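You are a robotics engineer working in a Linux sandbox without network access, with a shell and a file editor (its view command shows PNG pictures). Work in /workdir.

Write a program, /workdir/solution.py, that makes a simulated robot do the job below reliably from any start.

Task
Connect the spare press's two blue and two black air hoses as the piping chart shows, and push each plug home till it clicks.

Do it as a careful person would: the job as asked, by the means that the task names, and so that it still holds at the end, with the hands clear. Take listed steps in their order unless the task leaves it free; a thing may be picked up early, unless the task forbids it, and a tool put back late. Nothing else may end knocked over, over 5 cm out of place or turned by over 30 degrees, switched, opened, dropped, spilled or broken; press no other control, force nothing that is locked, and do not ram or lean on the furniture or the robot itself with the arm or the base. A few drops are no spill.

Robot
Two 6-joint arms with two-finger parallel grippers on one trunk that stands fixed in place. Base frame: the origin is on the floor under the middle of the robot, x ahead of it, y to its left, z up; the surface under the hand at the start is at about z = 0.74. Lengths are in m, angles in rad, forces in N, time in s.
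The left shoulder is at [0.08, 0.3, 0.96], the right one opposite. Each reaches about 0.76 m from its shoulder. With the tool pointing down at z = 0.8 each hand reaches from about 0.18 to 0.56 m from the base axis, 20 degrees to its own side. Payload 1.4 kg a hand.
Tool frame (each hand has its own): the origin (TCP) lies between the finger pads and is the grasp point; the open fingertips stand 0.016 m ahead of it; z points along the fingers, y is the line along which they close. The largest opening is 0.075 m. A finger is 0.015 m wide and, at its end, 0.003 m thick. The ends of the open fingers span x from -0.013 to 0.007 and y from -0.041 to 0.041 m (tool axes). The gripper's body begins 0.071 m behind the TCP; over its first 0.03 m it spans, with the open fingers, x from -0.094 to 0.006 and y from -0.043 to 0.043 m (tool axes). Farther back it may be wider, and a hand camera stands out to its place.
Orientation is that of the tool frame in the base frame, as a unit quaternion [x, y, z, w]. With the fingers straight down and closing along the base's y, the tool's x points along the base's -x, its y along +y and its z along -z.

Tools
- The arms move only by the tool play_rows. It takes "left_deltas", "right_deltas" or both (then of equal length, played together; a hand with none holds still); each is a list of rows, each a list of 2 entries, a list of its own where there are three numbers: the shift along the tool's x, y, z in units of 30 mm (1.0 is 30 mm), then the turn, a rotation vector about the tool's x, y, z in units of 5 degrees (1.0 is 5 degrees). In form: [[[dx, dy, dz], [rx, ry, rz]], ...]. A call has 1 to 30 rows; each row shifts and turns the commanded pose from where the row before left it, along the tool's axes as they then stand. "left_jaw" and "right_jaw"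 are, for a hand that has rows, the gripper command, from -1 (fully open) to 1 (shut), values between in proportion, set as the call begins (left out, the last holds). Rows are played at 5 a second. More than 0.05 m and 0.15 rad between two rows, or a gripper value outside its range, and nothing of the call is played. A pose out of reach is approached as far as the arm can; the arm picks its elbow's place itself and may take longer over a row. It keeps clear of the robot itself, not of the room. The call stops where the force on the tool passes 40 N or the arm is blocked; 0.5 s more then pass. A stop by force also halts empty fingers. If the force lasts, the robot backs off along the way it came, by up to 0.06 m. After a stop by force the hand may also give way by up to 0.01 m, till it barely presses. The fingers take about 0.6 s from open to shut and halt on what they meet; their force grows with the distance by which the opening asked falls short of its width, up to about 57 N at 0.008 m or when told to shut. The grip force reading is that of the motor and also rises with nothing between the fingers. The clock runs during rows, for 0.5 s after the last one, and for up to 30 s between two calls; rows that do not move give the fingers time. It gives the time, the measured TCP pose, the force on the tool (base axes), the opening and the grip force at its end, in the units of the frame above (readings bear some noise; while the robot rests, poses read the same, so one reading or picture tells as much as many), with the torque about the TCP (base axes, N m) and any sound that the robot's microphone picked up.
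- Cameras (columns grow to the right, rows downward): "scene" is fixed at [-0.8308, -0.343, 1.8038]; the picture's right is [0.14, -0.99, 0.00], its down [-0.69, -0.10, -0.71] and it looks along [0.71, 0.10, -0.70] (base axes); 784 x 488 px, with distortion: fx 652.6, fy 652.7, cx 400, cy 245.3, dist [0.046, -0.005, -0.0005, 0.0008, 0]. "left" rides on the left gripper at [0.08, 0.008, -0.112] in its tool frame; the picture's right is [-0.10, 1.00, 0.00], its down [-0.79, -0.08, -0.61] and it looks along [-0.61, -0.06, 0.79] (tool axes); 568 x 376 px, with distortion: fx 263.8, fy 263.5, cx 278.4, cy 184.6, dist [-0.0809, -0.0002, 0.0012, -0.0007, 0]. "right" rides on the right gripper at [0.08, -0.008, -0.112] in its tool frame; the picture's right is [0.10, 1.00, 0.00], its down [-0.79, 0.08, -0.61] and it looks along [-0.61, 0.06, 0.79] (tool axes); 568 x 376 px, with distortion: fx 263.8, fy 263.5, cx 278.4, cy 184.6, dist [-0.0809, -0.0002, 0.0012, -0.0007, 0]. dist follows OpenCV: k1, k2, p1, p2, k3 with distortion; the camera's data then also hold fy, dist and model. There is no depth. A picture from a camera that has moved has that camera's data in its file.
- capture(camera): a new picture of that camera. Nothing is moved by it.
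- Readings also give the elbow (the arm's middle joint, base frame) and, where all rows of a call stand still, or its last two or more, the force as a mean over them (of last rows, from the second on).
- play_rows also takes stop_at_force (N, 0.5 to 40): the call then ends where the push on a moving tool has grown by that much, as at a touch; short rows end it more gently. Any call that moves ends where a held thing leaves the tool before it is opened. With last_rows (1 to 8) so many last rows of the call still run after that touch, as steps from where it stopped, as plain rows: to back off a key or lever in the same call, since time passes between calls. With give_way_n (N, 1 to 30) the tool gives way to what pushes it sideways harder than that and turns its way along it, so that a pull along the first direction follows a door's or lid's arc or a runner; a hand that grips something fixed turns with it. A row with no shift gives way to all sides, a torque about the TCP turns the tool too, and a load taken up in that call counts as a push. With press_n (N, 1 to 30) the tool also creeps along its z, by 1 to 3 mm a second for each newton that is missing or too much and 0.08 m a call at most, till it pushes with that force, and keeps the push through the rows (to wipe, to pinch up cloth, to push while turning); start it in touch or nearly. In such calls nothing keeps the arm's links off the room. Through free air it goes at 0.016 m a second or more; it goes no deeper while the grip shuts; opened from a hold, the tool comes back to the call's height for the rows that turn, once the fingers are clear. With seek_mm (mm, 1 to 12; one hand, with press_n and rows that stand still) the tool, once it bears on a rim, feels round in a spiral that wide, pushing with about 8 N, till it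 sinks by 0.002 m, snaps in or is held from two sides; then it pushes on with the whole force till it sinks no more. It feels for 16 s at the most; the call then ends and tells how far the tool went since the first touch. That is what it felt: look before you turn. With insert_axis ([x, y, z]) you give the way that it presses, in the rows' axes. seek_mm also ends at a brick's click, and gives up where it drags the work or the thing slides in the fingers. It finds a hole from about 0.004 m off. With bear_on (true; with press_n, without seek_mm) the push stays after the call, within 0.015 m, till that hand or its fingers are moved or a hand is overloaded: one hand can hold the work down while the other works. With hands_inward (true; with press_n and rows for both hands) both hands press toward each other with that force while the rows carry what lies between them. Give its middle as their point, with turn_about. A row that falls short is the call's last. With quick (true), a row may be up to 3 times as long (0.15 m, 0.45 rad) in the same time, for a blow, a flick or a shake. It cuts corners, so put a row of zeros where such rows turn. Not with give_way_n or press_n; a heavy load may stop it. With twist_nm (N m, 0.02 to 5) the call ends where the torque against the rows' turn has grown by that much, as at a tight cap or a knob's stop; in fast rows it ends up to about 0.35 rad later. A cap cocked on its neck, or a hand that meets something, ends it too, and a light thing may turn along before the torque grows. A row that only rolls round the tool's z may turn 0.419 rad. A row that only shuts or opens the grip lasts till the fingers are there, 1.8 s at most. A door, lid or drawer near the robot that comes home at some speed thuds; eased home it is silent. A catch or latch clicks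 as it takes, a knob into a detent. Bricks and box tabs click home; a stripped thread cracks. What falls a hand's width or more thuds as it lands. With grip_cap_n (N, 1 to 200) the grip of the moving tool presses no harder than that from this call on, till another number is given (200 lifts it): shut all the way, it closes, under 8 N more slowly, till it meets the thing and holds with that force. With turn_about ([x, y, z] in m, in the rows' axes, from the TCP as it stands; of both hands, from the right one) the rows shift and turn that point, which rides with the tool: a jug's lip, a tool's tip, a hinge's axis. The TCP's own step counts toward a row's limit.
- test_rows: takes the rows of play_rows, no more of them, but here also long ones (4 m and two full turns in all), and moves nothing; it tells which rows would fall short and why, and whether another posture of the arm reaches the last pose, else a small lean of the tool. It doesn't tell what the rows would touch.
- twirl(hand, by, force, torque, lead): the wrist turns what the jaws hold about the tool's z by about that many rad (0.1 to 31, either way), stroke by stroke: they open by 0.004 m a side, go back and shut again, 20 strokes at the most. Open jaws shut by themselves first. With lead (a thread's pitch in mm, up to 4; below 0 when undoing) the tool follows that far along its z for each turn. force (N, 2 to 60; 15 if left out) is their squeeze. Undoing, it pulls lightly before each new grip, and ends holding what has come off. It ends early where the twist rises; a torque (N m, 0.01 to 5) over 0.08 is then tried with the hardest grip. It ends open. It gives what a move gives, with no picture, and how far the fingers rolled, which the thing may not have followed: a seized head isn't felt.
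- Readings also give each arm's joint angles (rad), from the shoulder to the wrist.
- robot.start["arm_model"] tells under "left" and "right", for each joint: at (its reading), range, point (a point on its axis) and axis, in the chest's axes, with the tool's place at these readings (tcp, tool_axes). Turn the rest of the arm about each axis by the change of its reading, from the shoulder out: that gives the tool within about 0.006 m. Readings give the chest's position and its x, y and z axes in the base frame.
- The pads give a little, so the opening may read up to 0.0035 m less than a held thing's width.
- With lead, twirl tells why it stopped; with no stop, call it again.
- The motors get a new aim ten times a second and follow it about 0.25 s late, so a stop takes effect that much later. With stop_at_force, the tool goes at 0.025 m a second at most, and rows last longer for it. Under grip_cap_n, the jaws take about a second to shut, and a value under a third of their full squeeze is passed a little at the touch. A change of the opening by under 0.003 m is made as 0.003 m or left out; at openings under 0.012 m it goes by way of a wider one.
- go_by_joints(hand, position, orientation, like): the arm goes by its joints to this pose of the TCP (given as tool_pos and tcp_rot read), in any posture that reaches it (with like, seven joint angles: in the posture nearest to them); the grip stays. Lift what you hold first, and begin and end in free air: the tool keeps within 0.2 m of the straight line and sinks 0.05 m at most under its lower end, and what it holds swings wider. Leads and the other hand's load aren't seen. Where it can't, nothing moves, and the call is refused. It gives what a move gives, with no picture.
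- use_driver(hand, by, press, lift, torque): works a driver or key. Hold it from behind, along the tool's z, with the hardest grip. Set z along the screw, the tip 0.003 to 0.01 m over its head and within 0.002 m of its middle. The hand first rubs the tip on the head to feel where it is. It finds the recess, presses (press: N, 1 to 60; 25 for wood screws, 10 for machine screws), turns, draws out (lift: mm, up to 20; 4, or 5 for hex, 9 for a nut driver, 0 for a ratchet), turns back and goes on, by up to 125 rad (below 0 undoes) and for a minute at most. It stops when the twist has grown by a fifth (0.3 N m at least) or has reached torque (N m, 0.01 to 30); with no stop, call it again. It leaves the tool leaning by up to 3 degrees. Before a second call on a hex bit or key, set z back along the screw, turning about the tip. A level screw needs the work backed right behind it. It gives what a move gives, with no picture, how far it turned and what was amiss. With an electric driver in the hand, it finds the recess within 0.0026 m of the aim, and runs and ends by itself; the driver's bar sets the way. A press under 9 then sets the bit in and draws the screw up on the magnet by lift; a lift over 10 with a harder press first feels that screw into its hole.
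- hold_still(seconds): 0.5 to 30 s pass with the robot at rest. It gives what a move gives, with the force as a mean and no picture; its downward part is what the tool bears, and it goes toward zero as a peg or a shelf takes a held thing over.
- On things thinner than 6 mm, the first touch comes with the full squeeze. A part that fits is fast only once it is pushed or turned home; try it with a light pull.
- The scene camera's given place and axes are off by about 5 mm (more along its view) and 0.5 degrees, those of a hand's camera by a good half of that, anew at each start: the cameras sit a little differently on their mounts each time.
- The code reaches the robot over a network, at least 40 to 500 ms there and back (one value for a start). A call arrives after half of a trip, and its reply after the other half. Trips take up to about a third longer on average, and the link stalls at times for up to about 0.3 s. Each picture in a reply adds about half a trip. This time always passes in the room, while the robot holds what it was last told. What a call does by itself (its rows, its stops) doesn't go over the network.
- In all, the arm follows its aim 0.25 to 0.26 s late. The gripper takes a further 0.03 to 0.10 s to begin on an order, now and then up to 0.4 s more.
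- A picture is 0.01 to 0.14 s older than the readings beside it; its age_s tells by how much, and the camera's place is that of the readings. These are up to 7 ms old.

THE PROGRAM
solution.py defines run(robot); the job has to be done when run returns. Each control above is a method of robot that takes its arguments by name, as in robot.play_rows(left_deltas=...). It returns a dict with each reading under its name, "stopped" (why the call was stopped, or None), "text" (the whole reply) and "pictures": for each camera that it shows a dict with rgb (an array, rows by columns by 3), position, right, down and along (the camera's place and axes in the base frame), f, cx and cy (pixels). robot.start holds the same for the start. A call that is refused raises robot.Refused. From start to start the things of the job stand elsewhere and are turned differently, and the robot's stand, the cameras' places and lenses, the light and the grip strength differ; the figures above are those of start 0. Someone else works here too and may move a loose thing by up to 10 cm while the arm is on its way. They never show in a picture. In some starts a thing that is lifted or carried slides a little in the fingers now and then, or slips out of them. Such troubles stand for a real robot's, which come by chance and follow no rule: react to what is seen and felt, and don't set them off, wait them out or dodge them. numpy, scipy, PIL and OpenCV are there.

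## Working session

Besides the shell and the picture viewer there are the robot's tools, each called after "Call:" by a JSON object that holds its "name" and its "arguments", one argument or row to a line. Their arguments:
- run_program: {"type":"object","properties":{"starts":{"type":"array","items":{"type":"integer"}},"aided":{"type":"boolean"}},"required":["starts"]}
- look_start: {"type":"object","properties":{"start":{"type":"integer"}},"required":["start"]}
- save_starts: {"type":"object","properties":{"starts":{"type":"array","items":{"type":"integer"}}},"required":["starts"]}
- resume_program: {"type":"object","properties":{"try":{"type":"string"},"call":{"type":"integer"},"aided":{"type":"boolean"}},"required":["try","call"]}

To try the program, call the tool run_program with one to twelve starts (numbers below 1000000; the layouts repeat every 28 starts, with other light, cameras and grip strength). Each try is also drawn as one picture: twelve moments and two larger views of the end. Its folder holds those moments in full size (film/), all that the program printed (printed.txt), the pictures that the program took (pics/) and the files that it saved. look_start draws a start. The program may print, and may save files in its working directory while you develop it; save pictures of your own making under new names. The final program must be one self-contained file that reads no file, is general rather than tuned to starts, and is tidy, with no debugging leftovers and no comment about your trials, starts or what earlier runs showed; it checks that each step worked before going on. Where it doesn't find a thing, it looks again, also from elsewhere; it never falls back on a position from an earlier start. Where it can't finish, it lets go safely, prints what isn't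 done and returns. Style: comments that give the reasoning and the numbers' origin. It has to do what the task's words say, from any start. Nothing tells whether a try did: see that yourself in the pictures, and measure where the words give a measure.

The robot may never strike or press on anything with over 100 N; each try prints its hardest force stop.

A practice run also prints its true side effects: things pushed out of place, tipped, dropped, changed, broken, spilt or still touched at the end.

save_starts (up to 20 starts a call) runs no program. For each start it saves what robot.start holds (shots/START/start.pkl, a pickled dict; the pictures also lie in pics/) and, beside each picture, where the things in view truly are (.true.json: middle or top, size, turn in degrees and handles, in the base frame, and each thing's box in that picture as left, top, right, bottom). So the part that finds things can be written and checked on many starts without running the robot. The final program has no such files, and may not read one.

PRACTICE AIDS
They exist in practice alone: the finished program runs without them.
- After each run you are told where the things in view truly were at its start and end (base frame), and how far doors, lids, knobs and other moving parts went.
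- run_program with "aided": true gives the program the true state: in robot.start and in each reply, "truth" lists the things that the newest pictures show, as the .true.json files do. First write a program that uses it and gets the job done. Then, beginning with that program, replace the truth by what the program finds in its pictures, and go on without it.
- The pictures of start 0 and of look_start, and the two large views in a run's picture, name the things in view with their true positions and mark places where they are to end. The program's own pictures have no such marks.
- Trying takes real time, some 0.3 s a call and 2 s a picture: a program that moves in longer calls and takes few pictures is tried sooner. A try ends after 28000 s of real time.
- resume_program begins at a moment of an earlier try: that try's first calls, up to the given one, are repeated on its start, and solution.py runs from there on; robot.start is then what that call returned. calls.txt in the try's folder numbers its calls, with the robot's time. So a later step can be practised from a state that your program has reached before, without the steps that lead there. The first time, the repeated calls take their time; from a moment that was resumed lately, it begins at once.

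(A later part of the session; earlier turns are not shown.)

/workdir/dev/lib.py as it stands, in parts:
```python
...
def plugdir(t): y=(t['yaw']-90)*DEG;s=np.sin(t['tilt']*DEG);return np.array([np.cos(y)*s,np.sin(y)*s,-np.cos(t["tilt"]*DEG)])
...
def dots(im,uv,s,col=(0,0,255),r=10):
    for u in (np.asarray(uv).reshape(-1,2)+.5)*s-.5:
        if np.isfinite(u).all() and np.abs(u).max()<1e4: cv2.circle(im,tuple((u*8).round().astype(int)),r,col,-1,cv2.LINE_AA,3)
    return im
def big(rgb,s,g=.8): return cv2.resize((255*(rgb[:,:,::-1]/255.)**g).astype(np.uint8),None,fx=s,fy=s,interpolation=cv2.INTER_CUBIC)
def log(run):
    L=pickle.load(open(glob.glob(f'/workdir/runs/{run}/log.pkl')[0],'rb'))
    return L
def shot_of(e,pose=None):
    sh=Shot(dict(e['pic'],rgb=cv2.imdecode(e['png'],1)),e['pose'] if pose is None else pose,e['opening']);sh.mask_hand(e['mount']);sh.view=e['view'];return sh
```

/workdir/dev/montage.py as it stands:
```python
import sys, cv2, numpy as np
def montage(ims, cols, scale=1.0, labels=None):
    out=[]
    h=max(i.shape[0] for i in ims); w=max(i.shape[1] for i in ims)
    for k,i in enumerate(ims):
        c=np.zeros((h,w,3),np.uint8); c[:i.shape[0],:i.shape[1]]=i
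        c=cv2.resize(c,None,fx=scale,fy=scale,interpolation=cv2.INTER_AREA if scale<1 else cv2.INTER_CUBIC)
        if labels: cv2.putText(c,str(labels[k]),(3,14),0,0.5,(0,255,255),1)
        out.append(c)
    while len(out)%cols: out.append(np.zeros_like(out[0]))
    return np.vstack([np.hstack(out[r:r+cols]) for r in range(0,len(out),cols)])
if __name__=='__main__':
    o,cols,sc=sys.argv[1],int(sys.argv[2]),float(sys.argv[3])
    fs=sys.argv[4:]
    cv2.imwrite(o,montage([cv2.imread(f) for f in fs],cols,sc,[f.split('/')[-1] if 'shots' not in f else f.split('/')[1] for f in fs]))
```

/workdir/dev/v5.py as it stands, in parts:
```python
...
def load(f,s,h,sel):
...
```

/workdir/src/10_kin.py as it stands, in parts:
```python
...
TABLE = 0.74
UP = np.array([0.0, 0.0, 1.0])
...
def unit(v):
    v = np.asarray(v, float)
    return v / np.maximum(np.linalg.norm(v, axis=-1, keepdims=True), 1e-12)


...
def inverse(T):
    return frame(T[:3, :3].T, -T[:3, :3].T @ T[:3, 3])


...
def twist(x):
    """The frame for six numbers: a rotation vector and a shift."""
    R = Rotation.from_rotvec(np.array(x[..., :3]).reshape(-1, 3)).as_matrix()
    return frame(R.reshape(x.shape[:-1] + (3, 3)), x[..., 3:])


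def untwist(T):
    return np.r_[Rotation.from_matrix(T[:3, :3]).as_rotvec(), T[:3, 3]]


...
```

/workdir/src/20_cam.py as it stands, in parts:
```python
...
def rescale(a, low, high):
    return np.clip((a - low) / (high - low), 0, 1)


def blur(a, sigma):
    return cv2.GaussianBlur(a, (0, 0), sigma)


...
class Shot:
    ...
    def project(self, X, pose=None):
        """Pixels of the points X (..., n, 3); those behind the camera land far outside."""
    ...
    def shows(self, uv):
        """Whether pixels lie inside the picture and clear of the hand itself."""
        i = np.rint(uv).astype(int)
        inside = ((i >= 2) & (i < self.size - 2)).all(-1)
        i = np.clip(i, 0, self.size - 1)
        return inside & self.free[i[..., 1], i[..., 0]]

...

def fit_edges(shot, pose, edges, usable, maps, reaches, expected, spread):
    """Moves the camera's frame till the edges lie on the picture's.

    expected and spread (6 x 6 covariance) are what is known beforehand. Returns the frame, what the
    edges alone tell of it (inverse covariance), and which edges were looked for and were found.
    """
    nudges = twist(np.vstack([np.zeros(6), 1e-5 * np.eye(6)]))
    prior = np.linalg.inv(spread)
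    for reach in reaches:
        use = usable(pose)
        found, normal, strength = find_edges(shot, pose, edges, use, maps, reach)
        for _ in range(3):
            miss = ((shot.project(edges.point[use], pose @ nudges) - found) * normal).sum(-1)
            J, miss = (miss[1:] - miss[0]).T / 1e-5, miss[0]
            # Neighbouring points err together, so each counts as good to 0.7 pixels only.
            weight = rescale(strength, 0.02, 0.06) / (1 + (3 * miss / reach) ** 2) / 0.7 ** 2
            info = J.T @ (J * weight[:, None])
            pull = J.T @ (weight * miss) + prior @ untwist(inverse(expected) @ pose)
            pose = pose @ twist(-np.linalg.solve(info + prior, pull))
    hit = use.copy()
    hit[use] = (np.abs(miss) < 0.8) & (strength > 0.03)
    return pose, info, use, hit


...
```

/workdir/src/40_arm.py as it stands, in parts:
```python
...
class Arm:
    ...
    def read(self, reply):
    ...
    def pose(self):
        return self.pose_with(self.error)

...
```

```bash
cd /workdir; cat src/50_bench.py src/70_job.py dev/lib.py dev/hook.py dev/x1.py
```

```text
# ---------------------------------------------------------------- what stands where

PLATFORM = np.array([(-0.08, -0.43, 0.0), (0.16, 0.43, 0.855)])  # the robot's own, seen in the pictures
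CELL, CORNER, CELLS = 2.5 * MM, np.array([-0.6, -1.1]), (640, 880)
TRAVEL_Z = 0.85  # the fingertips then pass over seated plugs and all of the press but its knob


def hand_points(opening):
    """Points on the underside of the hand and its camera, in tool axes."""
    z = np.r_[16:-45:-6, -53, -62] * MM
    thick, far = (np.interp(-z, -FINGER[:, 0], FINGER[:, i]) for i in (1, 2))
    far = np.minimum(far, -0.0185 + 0.95 * z)  # the slanting edge as it collides is straight
    points = [np.c_[FINGER_BACK + (far - FINGER_BACK) * k, s * (opening / 2 + thick * (1 - 0.7 * k)), z]
              for s in (-1, 1) for k in (0, 0.5, 1)]
    points.append([(x, y, -0.071) for x in np.linspace(-0.094, 0.006, 5) for y in (-0.05, -0.025, 0, 0.025, 0.05)])
    ball = unit([(x, y, z) for x in (-1, 0, 1) for y in (-1, 0, 1) for z in (0, 1) if x or y or z])
    points += [(0.084, 0, -0.117) + 0.022 * ball, [(0.03, 0, -0.11), (0.05, 0, -0.11)]]
    return np.vstack(points)


class Bench:
    """Keeps the press's place and both arms' joint offsets up to date from the pictures (a Kalman filter),
    and knows how high things stand everywhere."""

    PRESS, ARM = slice(18, 21), {'left': slice(0, 9), 'right': slice(9, 18)}

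    def __init__(self, robot):
        self.arms = {hand: Arm(robot, hand) for hand in SIDE}
        self.place = None  # x, y and yaw of the press
        unsure = np.r_[np.array([0.6, 0.9, 0.8, 3, 2, 3]) * DEG, np.array([3, 4, 2]) * MM]
        self.spread = np.diag(np.r_[unsure, unsure, 0.05, 0.05, 0.2] ** 2)
        self.plugged = set()
        self.chart = None  # the press's frame when it was found: the chart stands behind that
        self.mapped, self.maps = None, {}

    @property
    def press(self):
        return frame(spin(2, self.place[2]), (*self.place[:2], TABLE))

    def expect(self, arm):
        """The camera's frame relative to the press, and how that changes with the unknowns."""
        def view(change):
            x, y, yaw = self.place + change[self.PRESS]
            camera = arm.pose_with(arm.error + change[self.ARM[arm.hand]]) @ arm.mount
            return inverse(frame(spin(2, yaw), (x, y, TABLE))) @ camera
        expected = view(np.zeros(21))
        return expected, np.array([untwist(inverse(expected) @ view(1e-5 * e)) for e in np.eye(21)]).T / 1e-5

    def learn(self, miss, H, noise):
        gain = self.spread @ H.T @ np.linalg.inv(H @ self.spread @ H.T + noise)
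        change = gain @ miss
        self.spread -= gain @ H @ self.spread
        self.place = self.place + change[self.PRESS]
        for arm in self.arms.values():
            arm.error = arm.error + change[self.ARM[arm.hand]]

    def doubt_press(self, distance):
        self.spread[self.PRESS, self.PRESS] += np.diag([distance, distance, distance / 0.15]) ** 2

    def doubt_arm(self, arm):
        """The offsets change a little with the posture."""
        own = self.ARM[arm.hand]
        self.spread[own, own] += np.diag(np.array([0.02, 0.06, 0.06, 0.15, 0.15, 0.1, 0, 0, 0]) * DEG) ** 2

    def observe(self, arm, shot, search=False):
        """Finds the press in the picture and learns from it. Returns the camera's frame relative to it, or None."""
        unmodelled, fit = spread_of(0.3 * DEG, 1.2 * MM), None
        if self.place is not None:
            expected, H = self.expect(arm)
            spread = H @ self.spread @ H.T + unmodelled
            fit = fit_press(shot, [expected], expected, 4 * spread, self.plugged)
            if fit is None and shot.shows(shot.project(PRESS_EDGES.point, expected)).mean() > 0.2:
                near = np.random.default_rng(0).multivariate_normal(np.zeros(6), 2 * spread + spread_of(DEG, 4 * MM), 1500)
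                fit = fit_press(shot, climb(shot, expected @ twist(near), 30), expected, 25 * spread, self.plugged)
        if fit is None and search:
            starts = search_press(shot)
            fit = fit_press(shot, starts, starts[0], spread_of(5 * DEG, 0.03), self.plugged, 60) if len(starts) else None
            if fit is not None:
                press = shot.pose @ inverse(fit[0])
                if press[2, 2] < np.cos(12 * DEG) or abs(press[2, 3] - TABLE) > 0.05:
                    return None
                self.place = np.r_[press[:2, 3], heading_of(press[:3, 0])]
                self.doubt_press(0.03)
        if fit is None:
            return None
        seen, noise = fit[0], np.linalg.inv(fit[1] + np.linalg.inv(spread_of(5 * DEG, 0.03))) + unmodelled
        expected, H = self.expect(arm)
        miss = untwist(inverse(expected) @ seen)
        if miss @ np.linalg.solve(H @ self.spread @ H.T + noise, miss) > 40:
            self.doubt_press(0.01)  # too far off for chance: it has been moved
        self.learn(miss, H, noise)
        shot.pose = arm.pose @ arm.mount
        return seen

    def look(self, arm, search=False):
        shot = arm.look()
        shot.view = self.observe(arm, shot, search)
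        return shot

    def heights(self, margin):
        """A map of how high the hand has to be, to keep that margin from everything fixed."""
        if self.place is not None and (self.mapped is None or np.abs((self.place - self.mapped) * [1, 1, 0.2]).max() > MM):
            self.mapped, self.maps = self.place, {}
        if margin not in self.maps:
            top = np.full(CELLS, TABLE - 0.01, np.float32)

            def block(T, low, high, wider):
                low, high = np.array(low) - wider, np.array(high) + wider
                corners = apply(T, [(low[0], low[1], 0), (high[0], low[1], 0), (high[0], high[1], 0), (low[0], high[1], 0)])
                cells = np.rint((corners[:, :2] - CORNER) / CELL * 16).astype(np.int32)[:, ::-1]
                np.maximum(top, cv2.fillConvexPoly(np.zeros_like(top), cells, T[2, 3] + high[2], shift=4), out=top)

            # The press is seen directly; the platform is known through the joint offsets only.
            block(np.eye(4), *PLATFORM, margin + 3 * MM)
            for y, radius, height in ((0.3, 0.06, 1.1), (-0.3, 0.06, 1.1), (0.0, 0.06, 2.0)):  # shoulders and mast
                cv2.circle(top, np.rint(((0.06 if y else 0.0, y) - CORNER) / CELL).astype(int)[::-1].tolist(),
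                           int((radius + margin) / CELL), height, -1)
            if self.place is not None:
                for low, high in PRESS_BOXES:
                    block(self.press, low, high, margin - CELL / 2)
            if self.chart is not None:
                for rise in np.arange(0.015, 0.28, 0.025):  # it leans back at 54 degrees
                    block(self.chart, (-0.27, 0.07 + 0.72 * rise, 0), (0.27, 0.45, rise), margin)
            self.maps[margin] = top
        return self.maps[margin]

    def too_low(self, hand, poses, opening, margin):
        """By how much the hand at these frames has to rise to keep the margin; below 0 where it is clear."""
        top, poses = self.heights(margin), np.asarray(poses)
        R, p = poses[..., :3, :3], poses[..., :3, 3]
        # A wrist motor sticks out on the side away from the shoulder.
        wrist = p - R @ WRIST_TO_TCP
        motor = wrist + 0.11 * level(heading_of(wrist - arm_base(hand))) - 0.04 * UP
        X = np.concatenate([hand_points(opening) @ np.swapaxes(R, -1, -2) + p[..., None, :], motor[..., None, :]], -2)
        i = np.clip((X[..., :2] - CORNER) / CELL + 0.5, 0, np.array(CELLS) - 1).astype(int)
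        return (top[i[..., 0], i[..., 1]] - X[..., 2]).max(-1)

    def clearance(self, hand, poses, opening):
        """The widest of a few margins that the hand keeps at these frames; 0 where it keeps none or can't reach."""
        kept = np.zeros(np.shape(poses)[:-2])
        for margin in (0.002, 0.005, 0.009, 0.014):
            kept = np.where(self.too_low(hand, poses, opening, margin) < 0, margin, kept)
        return kept * (joint_room(self.arms[hand].angles(poses)) > 0.04)

    def travel(self, arm, goal, opening=None):
        """Takes the empty hand up, round its shoulder and down to the frame."""
        wide = max(arm.opening, opening or 0)
        ends = np.array([polar(arm.hand, arm.pose), polar(arm.hand, goal)])
        way = np.linspace(*ends, int(np.abs((ends[1] - ends[0]) / [0.06, 0.02, 1, 0.12, 0.12, 0.12]).max()) + 3)
        poses = from_polar(arm.hand, way)
        floor = np.maximum(way[:, 2] + self.too_low(arm.hand, poses, wide, 0.02), TRAVEL_Z)
        way[:, 2] = np.maximum(way[:, 2], ndimage.maximum_filter1d(floor, 7))
        for _ in range(15):  # the arm reaches less far up there
            way[:, 1] -= 0.01 * ~(arm.angles(from_polar(arm.hand, way))[:, 2] > JOINT_LOW[2] - 0.05)
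        poses = from_polar(arm.hand, way)
        if way[0, 2] > ends[0, 2] + 0.005:
            arm.follow([between(arm.pose, poses[0], 0.5), poses[0]])
        arm.follow(poses[1:], 0.04, opening)
        if way[-1, 2] > ends[1, 2] + 0.005:
            arm.settle(poses[-1], 0.004, tries=1)
            arm.follow([between(poses[-1], goal, 0.5), goal], 0.015)
        self.doubt_arm(arm)

    def park(self, arm):
        """Puts an arm out of the other's way, if it isn't."""
        if arm.pose[1, 3] * SIDE[arm.hand] < 0.26 or arm.pose[2, 3] < 0.93:
            self.travel(arm, from_polar(arm.hand, np.array([SIDE[arm.hand] * 15 * DEG, 0.23, 0.99, 0, 0, 0])))

    def use(self, hand):
        self.park(self.arms['left' if hand == 'right' else 'right'])
        return self.arms[hand]


# ---------------------------------------------------------------- the job

def viewpoint(hand, place, height=0.96, turn=0.0, pitch=0.0):
    """A tool frame from which the camera has the place on the table above the fingers in its picture."""
    x, y = place[:2] - arm_base(hand)[:2]
    return from_polar(hand, np.array([np.clip(np.arctan2(y, x), -2.3, 2.3), np.clip(np.hypot(x, y) - 0.02, 0.24, 0.43),
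                                      height, turn, pitch, 0.0]))


class Job:
    def __init__(self, robot):
        self.bench = Bench(robot)

    def hands_for(self, place, reach=0.56):
        near = sorted(SIDE, key=lambda hand: np.linalg.norm(place[:2] - arm_base(hand)[:2]))
        return [hand for hand in near if np.linalg.norm(place[:2] - arm_base(hand)[:2]) < reach]

    def calibrate_cameras(self):
        for arm in self.bench.arms.values():
            arm.mount, found = fit_mount(arm.look(), arm.given_mount)
            print(arm.hand, 'mount', found)

    def find_press(self):
        bench = self.bench
        for bearing in (None, -30, 40, 0, 75, -55):
            for hand, arm in bench.arms.items():
                if bearing is not None:
                    bench.use(hand)
                    bench.travel(arm, from_polar(hand, np.array([bearing * DEG * SIDE[hand], 0.25, 0.99, 0, 0, 0])), 0.02)
                if bench.look(arm, search=True).view is not None:
                    bench.chart, bench.maps = bench.press, {}
                    return
        raise Setback('the press is nowhere to be seen')

    def calibrate_arms(self):
        bench = self.bench
        for hand in self.hands_for(bench.press[:3, 3]):
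            arm = bench.use(hand)
            for u, height, turn, pitch in ((-0.1, 0.95, 0, 0), (0, 0.92, 30, 10), (0.1, 0.95, 0, 0), (0, 0.92, -30, 0)):
                bench.travel(arm, viewpoint(hand, apply(bench.press, (u, -0.03, 0)), height, turn * DEG, pitch * DEG), 0.02)
                bench.look(arm, search=True)

    def survey(self, places):
        bench, shots = self.bench, []
        for place in apply(bench.press, [(u, v, 0) for u, v in places]):
            for hand in self.hands_for(place, 0.7)[:1]:
                arm = bench.use(hand)
                bench.travel(arm, viewpoint(hand, place), 0.02)
                shots.append(bench.look(arm))
        return shots
# loads all parts of the program into one namespace for offline work
import glob,pickle,sys,json,time
sys.path.insert(0,'/workdir/dev')
for _f in sorted(glob.glob('/workdir/src/*.py')): exec(compile(open(_f).read(),_f,'exec'))
from montage import montage
np.set_printoptions(precision=4,suppress=True,linewidth=200)
def start(s): return pickle.load(open(f'/workdir/shots/{s}/start.pkl','rb'))
def truth(s):
    out=[]
    for c in ('scene','left','right'):
        for t in json.load(open(f'/workdir/shots/{s}/pics/000_{c}.true.json'))['things']:
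            if not any(t['name']==o['name'] and t['centre']==o['centre'] for o in out): out.append(t)
    return out
def find(tr,name): return [t for t in tr if t['name']==name]
def pressT(t): return frame(spin(2,t['yaw']*DEG),[t['centre'][0],t['centre'][1],.74])
def plugdir(t): y=(t['yaw']-90)*DEG;s=np.sin(t['tilt']*DEG);return np.array([np.cos(y)*s,np.sin(y)*s,-np.cos(t["tilt"]*DEG)])
def readT(r,h): return frame(Rotation.from_quat(r[h+'_tcp_rot']).as_matrix(),r[h+'_tool_pos'])
def camT(p): return frame(np.array([p['right'],p['down'],p['along']]).T,p['position'])
def dots(im,uv,s,col=(0,0,255),r=10):
    for u in (np.asarray(uv).reshape(-1,2)+.5)*s-.5:
        if np.isfinite(u).all() and np.abs(u).max()<1e4: cv2.circle(im,tuple((u*8).round().astype(int)),r,col,-1,cv2.LINE_AA,3)
    return im
def big(rgb,s,g=.8): return cv2.resize((255*(rgb[:,:,::-1]/255.)**g).astype(np.uint8),None,fx=s,fy=s,interpolation=cv2.INTER_CUBIC)
def log(run):
    L=pickle.load(open(glob.glob(f'/workdir/runs/{run}/log.pkl')[0],'rb'))
    return L
def shot_of(e,pose=None):
    sh=Shot(dict(e['pic'],rgb=cv2.imdecode(e['png'],1)),e['pose'] if pose is None else pose,e['opening']);sh.mask_hand(e['mount']);sh.view=e['view'];return sh


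# ================= development only
import pickle as _pk, traceback as _tb, time as _time
np.set_printoptions(precision=4,suppress=True,linewidth=200)
LOG=[];NOW={'n':0,'truth':None}
class Tap:
    def __init__(s,r): s._r=r;s.start=r.start;s.Refused=r.Refused
    def __getattr__(s,k):
        f=getattr(s._r,k)
        def g(**a):
            r=f(**a);NOW['n']+=1
            if k=='capture': NOW['truth']=r.get('truth');NOW['pic']=r['pictures'][a['camera']]
            else:
                x=[l for l in r['text'].split('\n') if not l.startswith(('left_','right_','chest','time','stops so')) and 'allow a turn' not in l]
                if x: print('   [%d]'%NOW['n'],[l[:150] for l in x])
            return r
        return g
_look=Bench.look
def _logged(s,arm,search=False):
    sh=_look(s,arm,search)
    LOG.append(dict(n=NOW['n'],hand=arm.hand,pic={k:v for k,v in NOW['pic'].items() if k!='rgb'},png=cv2.imencode('.png',NOW['pic']['rgb'])[1],pose=sh.pose,view=sh.view,opening=sh.opening,mount=arm.mount,q=arm.q,error=arm.error,place=s.place,truth=NOW['truth'],tool=arm.pose,plugged=set(s.plugged)))
    return sh
Bench.look=_logged
def save(): _pk.dump(LOG,open('log.pkl','wb'))
def run(robot):
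    robot=Tap(robot);j=Job(robot);b=j.bench
    try:
        j.calibrate_cameras();j.find_press();print('found',b.place,NOW['n']);j.calibrate_arms();print('cal',b.place[:2],b.place[2]/DEG,[(a.error/np.repeat([DEG,MM],[6,3])).round(1) for a in b.arms.values()])
        j.survey([(-.42,-.12),(-.3,0),(-.2,-.2),(0,-.2),(.2,-.2),(.3,0),(.42,-.12),(.42,-.28)])
        print('sur',b.place[:2],b.place[2]/DEG,[(a.error/np.repeat([DEG,MM],[6,3])).round(1) for a in b.arms.values()])
        pl={}
        for e in LOG:
            for t in e['truth'] or []:
                if 'plug' in t['name']: pl[tuple(t['centre'])]=t
        for t in list(pl.values())[::2]:
            c=np.array(t['centre']);y=(t['yaw']-90)*DEG;h=j.hands_for(c,.7)[0];a=b.use(h)
            for z in (.81,):
                for hd in (y,y+np.pi):
                    T=frame(attitude(hd,10*DEG),[c[0],c[1],z])
                    if b.clearance(h,T,.03)>.012: b.travel(a,T,.03);b.look(a);break
                else: break
    except Exception: _tb.print_exc(file=__import__('sys').stdout)
    save()
```

```bash
cd /workdir; cat dev/montage.py; cat > dev/p1.py <<'E'
exec(open('dev/lib.py').read())
for run in ('019_start32','019_start39','019_start46','019_start55'):
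    L=log(run)
    print(run,len(L),[(i,e['hand'][0],round(e['tool'][2,3],2),sum('plug' in t['name'] for t in e['truth'] or [])) for i,e in enumerate(L)])
L=log('019_start32')
print([t for t in L[-1]['truth']])
E
python3 dev/p1.py
```

```text
import sys, cv2, numpy as np
def montage(ims, cols, scale=1.0, labels=None):
    out=[]
    h=max(i.shape[0] for i in ims); w=max(i.shape[1] for i in ims)
    for k,i in enumerate(ims):
        c=np.zeros((h,w,3),np.uint8); c[:i.shape[0],:i.shape[1]]=i
        c=cv2.resize(c,None,fx=scale,fy=scale,interpolation=cv2.INTER_AREA if scale<1 else cv2.INTER_CUBIC)
        if labels: cv2.putText(c,str(labels[k]),(3,14),0,0.5,(0,255,255),1)
        out.append(c)
    while len(out)%cols: out.append(np.zeros_like(out[0]))
    return np.vstack([np.hstack(out[r:r+cols]) for r in range(0,len(out),cols)])
if __name__=='__main__':
    o,cols,sc=sys.argv[1],int(sys.argv[2]),float(sys.argv[3])
    fs=sys.argv[4:]
    cv2.imwrite(o,montage([cv2.imread(f) for f in fs],cols,sc,[f.split('/')[-1] if 'shots' not in f else f.split('/')[1] for f in fs]))
019_start32 15 [(0, 'l', np.float64(0.98), 8), (1, 'l', np.float64(0.95), 8), (2, 'l', np.float64(0.91), 8), (3, 'l', np.float64(0.95), 8), (4, 'l', np.float64(0.92), 8), (5, 'l', np.float64(0.96), 8), (6, 'l', np.float64(0.96), 8), (7, 'l', np.float64(0.96), 8), (8, 'l', np.float64(0.96), 8), (9, 'r', np.float64(0.96), 7), (10, 'r', np.float64(0.96), 7), (11, 'r', np.float64(0.96), 7), (12, 'r', np.float64(0.96), 7), (13, 'l', np.float64(0.81), 8), (14, 'l', np.float64(0.81), 8)]
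019_start39 17 [(0, 'l', np.float64(1.0), 8), (1, 'l', np.float64(0.95), 8), (2, 'l', np.float64(0.92), 8), (3, 'l', np.float64(0.95), 8), (4, 'l', np.float64(0.92), 8), (5, 'l', np.float64(0.96), 8), (6, 'l', np.float64(0.95), 8), (7, 'l', np.float64(0.96), 8), (8, 'l', np.float64(0.96), 8), (9, 'l', np.float64(0.96), 8), (10, 'l', np.float64(0.96), 8), (11, 'l', np.float64(0.96), 8), (12, 'r', np.float64(0.96), 8), (13, 'l', np.float64(0.81), 8), (14, 'l', np.float64(0.81), 8), (15, 'l', np.float64(0.81), 8), (16, 'l', np.float64(0.81), 8)]
019_start46 16 [(0, 'l', np.float64(0.99), 8), (1, 'r', np.float64(0.95), 8), (2, 'r', np.float64(0.92), 8), (3, 'r', np.float64(0.95), 8), (4, 'r', np.float64(0.92), 8), (5, 'r', np.float64(0.96), 8), (6, 'r', np.float64(0.95), 8), (7, 'r', np.float64(0.96), 8), (8, 'r', np.float64(0.96), 8), (9, 'r', np.float64(0.96), 8), (10, 'r', np.float64(0.96), 8), (11, 'r', np.float64(0.96), 8), (12, 'r', np.float64(0.95), 8), (13, 'r', np.float64(0.81), 8), (14, 'r', np.float64(0.81), 8), (15, 'r', np.float64(0.82), 8)]
019_start55 18 [(0, 'l', np.float64(0.98), 8), (1, 'r', np.float64(0.98), 8), (2, 'r', np.float64(0.95), 8), (3, 'r', np.float64(0.92), 8), (4, 'r', np.float64(0.95), 8), (5, 'r', np.float64(0.92), 8), (6, 'r', np.float64(0.96), 8), (7, 'r', np.float64(0.95), 8), (8, 'r', np.float64(0.96), 8), (9, 'r', np.float64(0.96), 8), (10, 'r', np.float64(0.96), 8), (11, 'r', np.float64(0.96), 8), (12, 'r', np.float64(0.96), 8), (13, 'r', np.float64(0.96), 8), (14, 'r', np.float64(0.81), 8), (15, 'r', np.float64(0.81), 8), (16, 'r', np.float64(0.81), 8), (17, 'r', np.float64(0.82), 8)]
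[{'name': 'blue air hose', 'centre': [0.313, -0.256, 0.746], 'corners': [[0.217, -0.252, 0.748], [0.223, -0.293, 0.747], [0.396, -0.253, 0.745], [0.39, -0.225, 0.751]], 'top_z': 0.751}, {'name': 'blue hose plug', 'centre': [0.205, -0.295, 0.747], 'size': [0.014, 0.014, 0.04], 'yaw': -73.0, 'tilt': 89, 'foot_top_z': [0.739, 0.755]}, {'name': 'blue hose plug', 'centre': [0.2, -0.256, 0.747], 'size': [0.014, 0.014, 0.04], 'yaw': -66.0, 'tilt': 88, 'foot_top_z': [0.739, 0.756]}, {'name': 'blue air hose', 'centre': [0.518, -0.182, 0.749], 'corners': [[0.446, -0.214, 0.747], [0.469, -0.242, 0.744], [0.598, -0.139, 0.752], [0.579, -0.117, 0.747]], 'top_z': 0.757}, {'name': 'blue hose plug', 'centre': [0.589, -0.102, 0.747], 'size': [0.014, 0.014, 0.04], 'yaw': -35.0, 'tilt': 90, 'foot_top_z': [0.737, 0.756]}, {'name': 'blue hose plug', 'centre': [0.613, -0.13, 0.748], 'size': [0.014, 0.014, 0.04], 'yaw': -53.0, 'tilt': 79, 'foot_top_z': [0.736, 0.761]}, {'name': 'black air hose', 'centre': [0.388, 0.409, 0.744], 'corners': [[0.31, 0.426, 0.743], [0.309, 0.39, 0.745], [0.482, 0.391, 0.746], [0.482, 0.431, 0.746]], 'top_z': 0.746}, {'name': 'black hose plug', 'centre': [0.5, 0.43, 0.747], 'size': [0.014, 0.014, 0.04], 'yaw': 87.0, 'tilt': 91, 'foot_top_z': [0.737, 0.757]}, {'name': 'black hose plug', 'centre': [0.5, 0.388, 0.747], 'size': [0.014, 0.014, 0.04], 'yaw': 79.0, 'tilt': 95, 'foot_top_z': [0.736, 0.758]}, {'name': 'black air hose', 'centre': [0.368, 0.28, 0.744], 'corners': [[0.288, 0.27, 0.743], [0.299, 0.236, 0.745], [0.462, 0.294, 0.746], [0.449, 0.332, 0.746]], 'top_z': 0.746}, {'name': 'black hose plug', 'centre': [0.466, 0.337, 0.747], 'size': [0.014, 0.014, 0.04], 'yaw': 107.0, 'tilt': 91, 'foot_top_z': [0.737, 0.757]}, {'name': 'black hose plug', 'centre': [0.479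, 0.298, 0.747], 'size': [0.014, 0.014, 0.04], 'yaw': 99.0, 'tilt': 95, 'foot_top_z': [0.736, 0.758]}, {'name': 'spare press', 'centre': [0.506, 0.043, 0.787], 'size': [0.42, 0.13, 0.094], 'yaw': -98.0, 'tilt': 0, 'foot_top_z': [0.74, 0.834]}, {'name': 'piping chart', 'centre': [0.734, 0.06, 0.873], 'size': [0.42, 0.193, 0.265], 'yaw': -91.0, 'tilt': 0, 'foot_top_z': [0.74, 1.005]}]
```

```bash
cd /workdir; cat > dev/p1.py <<'E'
exec(open('dev/lib.py').read())
ims=[]
for run,i in (('019_start32',5),('019_start39',11),('019_start46',11),('019_start55',7),('019_start32',13),('019_start46',14)):
    e=log(run)[i];sh=shot_of(e)
    im=big(sh.rgb,1)
    for t in e['truth']:
        if 'plug' in t['name']:
            c=np.array(t['centre']);d=plugdir(t)
            dots(im,sh.project(np.array([c+.03*d])),1,r=12)
    ims.append(im)
cv2.imwrite('/tmp/a.png',montage(ims,2))
E
python3 dev/p1.py
```

```text
(no output)
```

View /tmp/a.png

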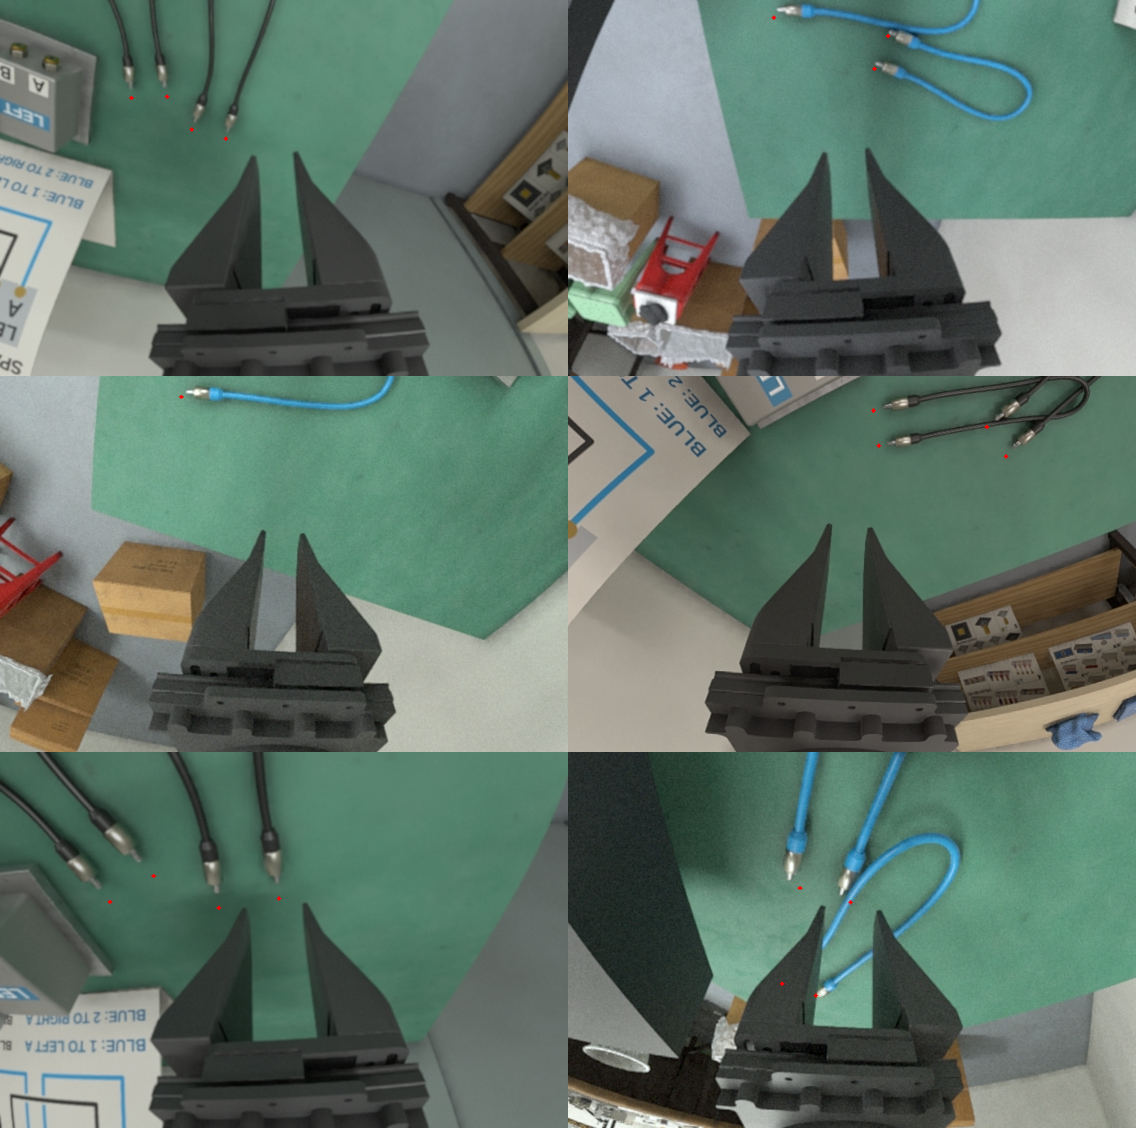

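```bash
cd /workdir; cat > dev/p2.py <<'E'
exec(open('dev/lib.py').read())
ims=[]
def ortho(sh,c,d,res=.00015,w=.07,h=.04):
    d=unit(d*[1,1,0]);n=np.cross(UP,d)
    s,t=np.meshgrid(np.arange(-w/2,w/2,res),np.arange(h/2,-h/2,-res))
    X=c+s[...,None]*d+t[...,None]*n
    uv=sh.project(X.reshape(-1,3)).reshape(*s.shape,2).astype(np.float32)
    return cv2.remap(sh.rgb,uv[...,0],uv[...,1],cv2.INTER_CUBIC).clip(0,255)
for run in ('018_start2','018_start0','018_start13','019_start39'):
    L=log(run)
    for i,e in enumerate(L):
        if e['tool'][2,3]<.82:
            sh=shot_of(e)
            for t in e['truth']:
                if 'plug' in t['name']:
                    c=np.array(t['centre']);uv=sh.project(c[None])
                    dist=np.linalg.norm(c-sh.pose[:3,3])
                    if sh.shows(uv)[0] and dist<.2 and abs(uv[0,0]-280)<120: ims.append((dist,run,i,big(ortho(sh,c,plugdir(t)),1)))
ims.sort(key=lambda x:x[0]);print(len(ims))
ims=ims[:24:2]
cv2.imwrite('/tmp/a.png',montage([i[3] for i in ims],3,.8,['%.3f %s %d'%i[:3] for i in ims]))
E
python3 dev/p2.py
```

```text
48
```

View /tmp/a.png

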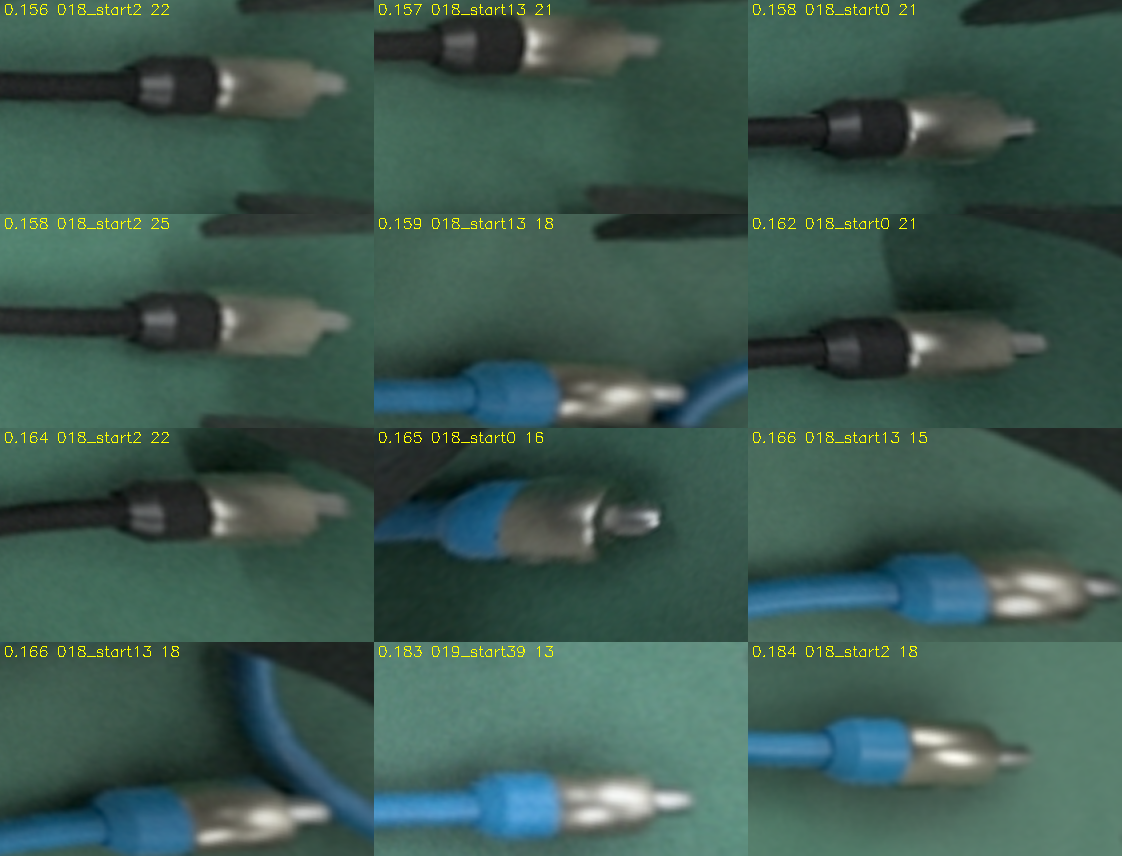

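```bash
cd /workdir; ls runs/016_start2 runs/016_start2/pics | head -60; python3 - <<'E'
import pickle
for r in ('009','010','012','013','016'):
    L=pickle.load(open(f'/workdir/runs/{r}_start2/logl.pkl','rb'))
    print(r,type(L),len(L), L[0].keys() if isinstance(L[0],dict) else [type(x) for x in L[0]])
E
sed -n 1,100p dev/explib.py | cut -c1-220 | head -60
```

```text
runs/016_start2:
calls.txt
film
film.png
logl.pkl
pics
printed.txt
solution.py

runs/016_start2/pics:
064_left.json
064_left.png
067_left.json
067_left.png
074_left.json
074_left.png
078_left.json
078_left.png
080_left.json
080_left.png
082_left.json
082_left.png
085_left.json
085_left.png
087_left.json
087_left.png
092_left.json
092_left.png
099_left.json
099_left.png
103_left.json
103_left.png
107_left.json
107_left.png
109_left.json
109_left.png
111_left.json
111_left.png
114_left.json
114_left.png
116_left.json
116_left.png
121_left.json
121_left.png
128_left.json
128_left.png
133_left.json
133_left.png
136_left.json
136_left.png
138_left.json
138_left.png
141_left.json
141_left.png
143_left.json
143_left.png
145_left.json
145_left.png
150_left.json
150_left.png
009 <class 'list'> 14 dict_keys(['tag', 'pic', 'read', 'truth', 'cmd'])
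010 <class 'list'> 20 dict_keys(['tag', 'pic', 'read', 'truth', 'cmd'])
012 <class 'list'> 7 dict_keys(['tag', 'pic', 'read', 'truth', 'cmd'])
013 <class 'list'> 11 dict_keys(['tag', 'pic', 'read', 'truth', 'cmd'])
016 <class 'list'> 88 dict_keys(['tag', 'pic', 'read', 'truth', 'cmd'])
import time, pickle, numpy as np, cv2
from scipy.spatial.transform import Rotation as Rot
np.set_printoptions(precision=4,suppress=True,linewidth=200)
def unit(v): v=np.asarray(v,float); return v/np.linalg.norm(v)
def pose(R,p):
    T=np.eye(4);T[:3,:3]=R;T[:3,3]=p;return T
def rx(a): return Rot.from_rotvec([a,0,0]).as_matrix()
def ry(a): return Rot.from_rotvec([0,a,0]).as_matrix()
def rz(a): return Rot.from_rotvec([0,0,a]).as_matrix()
D=np.pi/180
DOWN=np.diag([-1.,1,-1])
def tool(yaw,pitch=0,roll=0):
    # yaw: heading of -x tool; pitch>0: fingers lean forward
    return rz(yaw)@rx(roll)@ry(-pitch)@DOWN
class Arm:
    def __init__(s,robot,hand):
        s.r=robot;s.h=hand;s.last=robot.start;s.cmd=s.T();s.log=[]
    def T(s,r=None):
        r=r or s.last
        return pose(Rot.from_quat(r[s.h+'_tcp_rot']).as_matrix(),r[s.h+'_tool_pos'])
    def rows(s,T,step=0.03,turn=0.12,n=None):
        A=s.cmd
        rv=Rot.from_matrix(A[:3,:3].T@T[:3,:3]).as_rotvec();d=T[:3,3]-A[:3,3]
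        n=n or int(max(1,np.ceil(np.linalg.norm(d)/step),np.ceil(np.linalg.norm(rv)/turn)))
        out=[]
        for i in range(n):
            R=A[:3,:3]@Rot.from_rotvec(rv*i/n).as_matrix()
            out.append([list(map(float,R.T@d/n/0.03)),list(map(float,rv/n/(5*D)))])
        return out
    def play(s,rows,jaw=None,**k):
        for i in range(0,len(rows),30):
            a={s.h+'_deltas':rows[i:i+30]}
            if jaw is not None: a[s.h+'_jaw']=jaw
            s.last=s.r.play_rows(**a,**k)
            if s.last['stopped']: print('STOP',s.last['stopped']); break
        return s.last
    def move(s,T,jaw=None,step=0.03,n=None,rest=0,**k):
        r=s.play(s.rows(T,step,n=n)+[[[0,0,0],[0,0,0]]]*rest,jaw,**k); s.cmd=T.copy(); return r
    def go(s,T):
        s.last=s.r.go_by_joints(hand=s.h,position=list(map(float,T[:3,3])),orientation=list(map(float,Rot.from_matrix(T[:3,:3]).as_quat()))); s.cmd=T.copy()
    def err(s):
        T=s.T();return (T[:3,3]-s.cmd[:3,3])*1000,Rot.from_matrix(T[:3,:3]@s.cmd[:3,:3].T).as_rotvec()/D
    def snap(s,tag='',cam=None):
        r=s.r.capture(camera=cam or s.h);p=r['pictures'][cam or s.h]
        s.log.append(dict(tag=tag,pic=p,read={k:v for k,v in s.last.items() if k not in('pictures','text','truth')},truth=r.get('truth'),cmd=s.cmd.copy()))
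        return p
    def save(s,name): pickle.dump(s.log,open(name,'wb'))
def find(truth,name): return [t for t in truth if t['name']==name]
def pressT(t): return pose(rz(t['yaw']*D),[t['centre'][0],t['centre'][1],0.74])
Z=[[0,0,0],[0,0,0]]
def extra(r): return [l for l in r['text'].split('\n') if not l.startswith(('left_','right_','chest','time')) and 'allow a turn' not in l]
def rep(a,tag=''):
    e=a.err();h=a.h;r=a.last
    print(tag,'p',a.T()[:3,3],'e',e[0].round(1),e[1].round(1),'F',r[h+'_force'],'w',r[h+'_width'],r[h+'_finger_force'],extra(r))
def plugs(tr,name): return [(t['centre'],t['yaw'],t['tilt']) for t in tr if t['name']==name]
SIDE={'left':1,'right':-1}
UP,FA,FB=0.264,0.245,0.06
WT=np.array([0.044,0,0.1663])
def canon(h,q):
    s=SIDE[h];return np.array([-s*q[0],q[1],q[3],q[4],s*(q[5]-np.pi/2),s*q[6]])
```

```bash
cd /workdir; cat > dev/p3.py <<'E'
exec(open('dev/lib.py').read())
L=pickle.load(open('runs/010_start2/logl.pkl','rb'))
print([(i,e['tag']) for i,e in enumerate(L)])
L9=pickle.load(open('runs/009_start2/logl.pkl','rb'))
print([(i,e['tag']) for i,e in enumerate(L9)])
ims=[big(e['pic']['rgb'][40:230,170:400].astype(float),2) for e in (L9[3],L9[5],L9[7],L[2],L[10],L[16])]
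cv2.imwrite('/tmp/a.png',montage(ims,3,.8))
E
python3 dev/p3.py
```

```text
[(0, 'l'), (1, 'l'), (2, 'l'), (3, 'l'), (4, 'l'), (5, 'l'), (6, 'l'), (7, 'l'), (8, 'l'), (9, 'l'), (10, 'l'), (11, 'l'), (12, 'l'), (13, 'l'), (14, 'l'), (15, 'l'), (16, 'l'), (17, 'l'), (18, 'l'), (19, 's')]
[(0, 'l'), (1, 'l'), (2, 'l'), (3, 'l'), (4, 'l'), (5, 'l'), (6, 'l'), (7, 'l'), (8, 'l'), (9, 's'), (10, 'l'), (11, 's'), (12, 'l'), (13, 's')]
```

View /tmp/a.png

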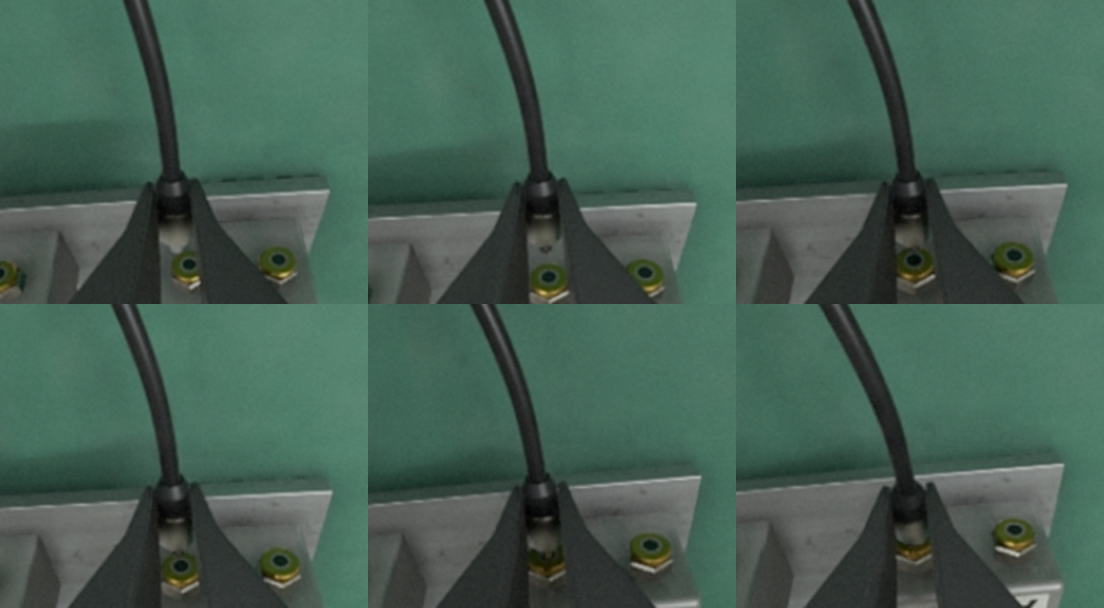

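```bash
cd /workdir; cat > dev/p4.py <<'E'
exec(open('dev/lib.py').read())
for run in ('019_start32','019_start39','019_start46','019_start55','018_start2','018_start0','018_start13','018_start10','018_start14'):
    L=log(run)
    for h in ('left','right'):
        out=[]
        for e in L:
            if e['hand']!=h: continue
            sh=shot_of(e);lg=np.log(blur(sh.rgb,.7)+4)
            core=cv2.erode((~sh.free).astype(np.uint8),np.ones((15,15)))>0
            wb=np.median(lg[core],0);lg=lg-wb
            r,g,b=lg.transpose(2,0,1)
            gr=sh.free&(g-r>.2)&(g>b)
            bl=sh.free&(b-g>.15)&(g-r>.5)
            out.append(np.r_[np.exp(wb),np.percentile((g-r)[gr],[10,50,90]),np.percentile((b-g)[gr],[10,50,90]),np.percentile(g[gr],[2,50]),np.median((g-r)[bl]) if bl.sum()>50 else np.nan,np.median((b-g)[bl]) if bl.sum()>50 else np.nan])
        if out: print(run,h[0],np.nanmedian(out,0).round(2))
E
python3 dev/p4.py 2>&1 | grep -v -i warn
```

```text
  if out: print(run,h[0],np.nanmedian(out,0).round(2))
019_start32 l [42.3  43.84 41.95  0.41  0.45  0.49 -0.18 -0.16 -0.15  0.25  0.81  0.68  0.29]
019_start32 r [58.53 59.6  57.43  0.42  0.47  0.51 -0.19 -0.17 -0.15  0.26  0.76  0.82  0.29]
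019_start39 l [50.35 53.3  54.14  0.4   0.45  0.49 -0.17 -0.15 -0.13  0.25  0.77  0.66  0.28]
019_start39 r [52.49 53.97 54.9   0.45  0.49  0.53 -0.19 -0.17 -0.16  0.14  0.85  0.86  0.26]
019_start46 l [66.04 66.72 63.38  0.42  0.48  0.52 -0.18 -0.16 -0.14  0.15  0.8    nan   nan]
019_start46 r [50.29 52.66 49.33  0.39  0.44  0.49 -0.17 -0.14 -0.12  0.34  0.9   0.78  0.31]
019_start55 l [66.03 62.67 59.59  0.43  0.48  0.52 -0.18 -0.17 -0.16  0.2   0.98   nan   nan]
019_start55 r [40.7  40.37 36.94  0.39  0.44  0.49 -0.17 -0.14 -0.13  0.3   0.88  0.79  0.34]
018_start2 l [39.3  42.58 40.83  0.4   0.45  0.49 -0.17 -0.15 -0.14  0.34  0.89  0.74  0.29]
018_start2 r [39.33 41.69 39.21  0.37  0.42  0.47 -0.16 -0.14 -0.12  0.25  0.95  0.77  0.33]
018_start0 l [39.98 40.72 40.69  0.42  0.47  0.51 -0.18 -0.17 -0.15  0.34  1.07  0.55  0.25]
018_start0 r [28.74 31.37 31.05  0.4   0.47  0.51 -0.18 -0.16 -0.14  0.3   0.96  0.84  0.32]
018_start13 l [33.03 34.38 32.68  0.39  0.44  0.48 -0.16 -0.14 -0.12  0.27  0.92  0.71  0.32]
018_start13 r [56.63 58.27 57.9   0.45  0.48  0.51 -0.19 -0.18 -0.17 -0.05  0.78  0.89  0.28]
018_start10 l [46.32 47.14 43.26  0.4   0.44  0.47 -0.16 -0.14 -0.13  0.38  0.87  0.62  0.31]
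018_start10 r [47.2  46.24 42.25  0.42  0.46  0.5  -0.17 -0.15 -0.12  0.22  0.89  0.89  0.33]
018_start14 l [52.17 49.63 44.7   0.44  0.49  0.52 -0.18 -0.17 -0.16  0.13  0.94   nan   nan]
018_start14 r [42.83 42.31 37.63  0.38  0.43  0.48 -0.17 -0.15 -0.13  0.34  0.96  0.79  0.33]
```

```bash
cd /workdir; python3 - <<'E'
import re
s=open('src/20_cam.py').read()
s=s.replace('''def fit_edges(shot, pose, edges, usable, maps, reaches, expected, spread):
    """Moves the camera's frame till the edges lie on the picture's.

    expected and spread (6 x 6 covariance) are what is known beforehand. Returns the frame, what the
    edges alone tell of it (inverse covariance), and which edges were looked for and were found.
    """
    nudges = twist(np.vstack([np.zeros(6), 1e-5 * np.eye(6)]))
    prior = np.linalg.inv(spread)''','''def fit_edges(shot, pose, edges, usable, maps, reaches, expected, spread, pivot=np.eye(4)):
    """Moves the camera's frame till the edges lie on the picture's.

    expected and spread (6 x 6 covariance, of moves about the pivot frame) are what is known beforehand.
    Returns the frame, what the edges alone tell of it (inverse covariance), and which edges were
    looked for and were found.
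    """
    def move(x):
        return pivot @ twist(x) @ inverse(pivot)

    nudges, prior = move(np.vstack([np.zeros(6), 1e-5 * np.eye(6)])), np.linalg.inv(spread)''')
s=s.replace('''prior @ untwist(inverse(expected) @ pose)
            pose = pose @ twist(-np.linalg.solve(info + prior, pull))''','''prior @ untwist(inverse(expected @ pivot) @ pose @ pivot)
            pose = pose @ move(-np.linalg.solve(info + prior, pull))''')
open('src/20_cam.py','w').write(s)
E
cat > src/35_plug.py <<'E'


# ---------------------------------------------------------------- plugs and hoses
# A plug's frame: x runs to its nose, z up, and the origin is the middle of its 40 mm.

LYING_Z = TABLE + 0.007
COLOURS = ('blue', 'black')


def materials(shot):
    """For each pixel, how much it looks like the table, blue, black or bare metal.

    Colours are taken relative to the grey gripper. The table then has green 0.46 over red and 0.16
    over blue (in logarithms, so in shadows too), and a blue hose has blue 0.3 over green.
    """
    logs = np.log(blur(shot.rgb, 0.6) + 4)
    logs -= np.median(logs[cv2.erode((~shot.free).astype(np.uint8), np.ones((15, 15))) > 0], axis=0)
    r, g, b = logs.transpose(2, 0, 1)
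    grey, bluish = 1 - rescale(g - r, 0.2, 0.38), rescale(b - g, -0.04, 0.16)
    table = (1 - grey) * (1 - bluish)
    light = g - (np.median(g[table > 0.9]) if (table > 0.9).any() else 0.85)
    dark = 1 - rescale(light, -0.85, -0.35)
    return {'table': table, 'blue': bluish * (1 - grey), 'black': np.maximum(grey * dark, 1 - rescale(light, -1.3, -0.9)),
            'metal': grey * rescale(light, -0.85, -0.5), 'blue edge': 0.5 * (b - r), 'black edge': -0.5 * light,
            'metal edge': r - g}
E
cat > dev/p5.py <<'E'
exec(open('dev/lib.py').read())
ims=[]
for run,i in (('019_start32',5),('019_start55',7),('019_start46',14),('018_start0',16)):
    e=log(run)[i];sh=shot_of(e);m=materials(sh)
    v=np.stack([m['blue']+m['metal'],.3*m['table']+m['metal'],m['black']+m['metal']],-1).clip(0,1)*255*sh.free[...,None]
    ims+=[big(sh.rgb,1)[:250],v.astype(np.uint8)[:250]]
cv2.imwrite('/tmp/a.png',montage(ims,2))
E
python3 dev/p5.py
```

```text
(no output)
```

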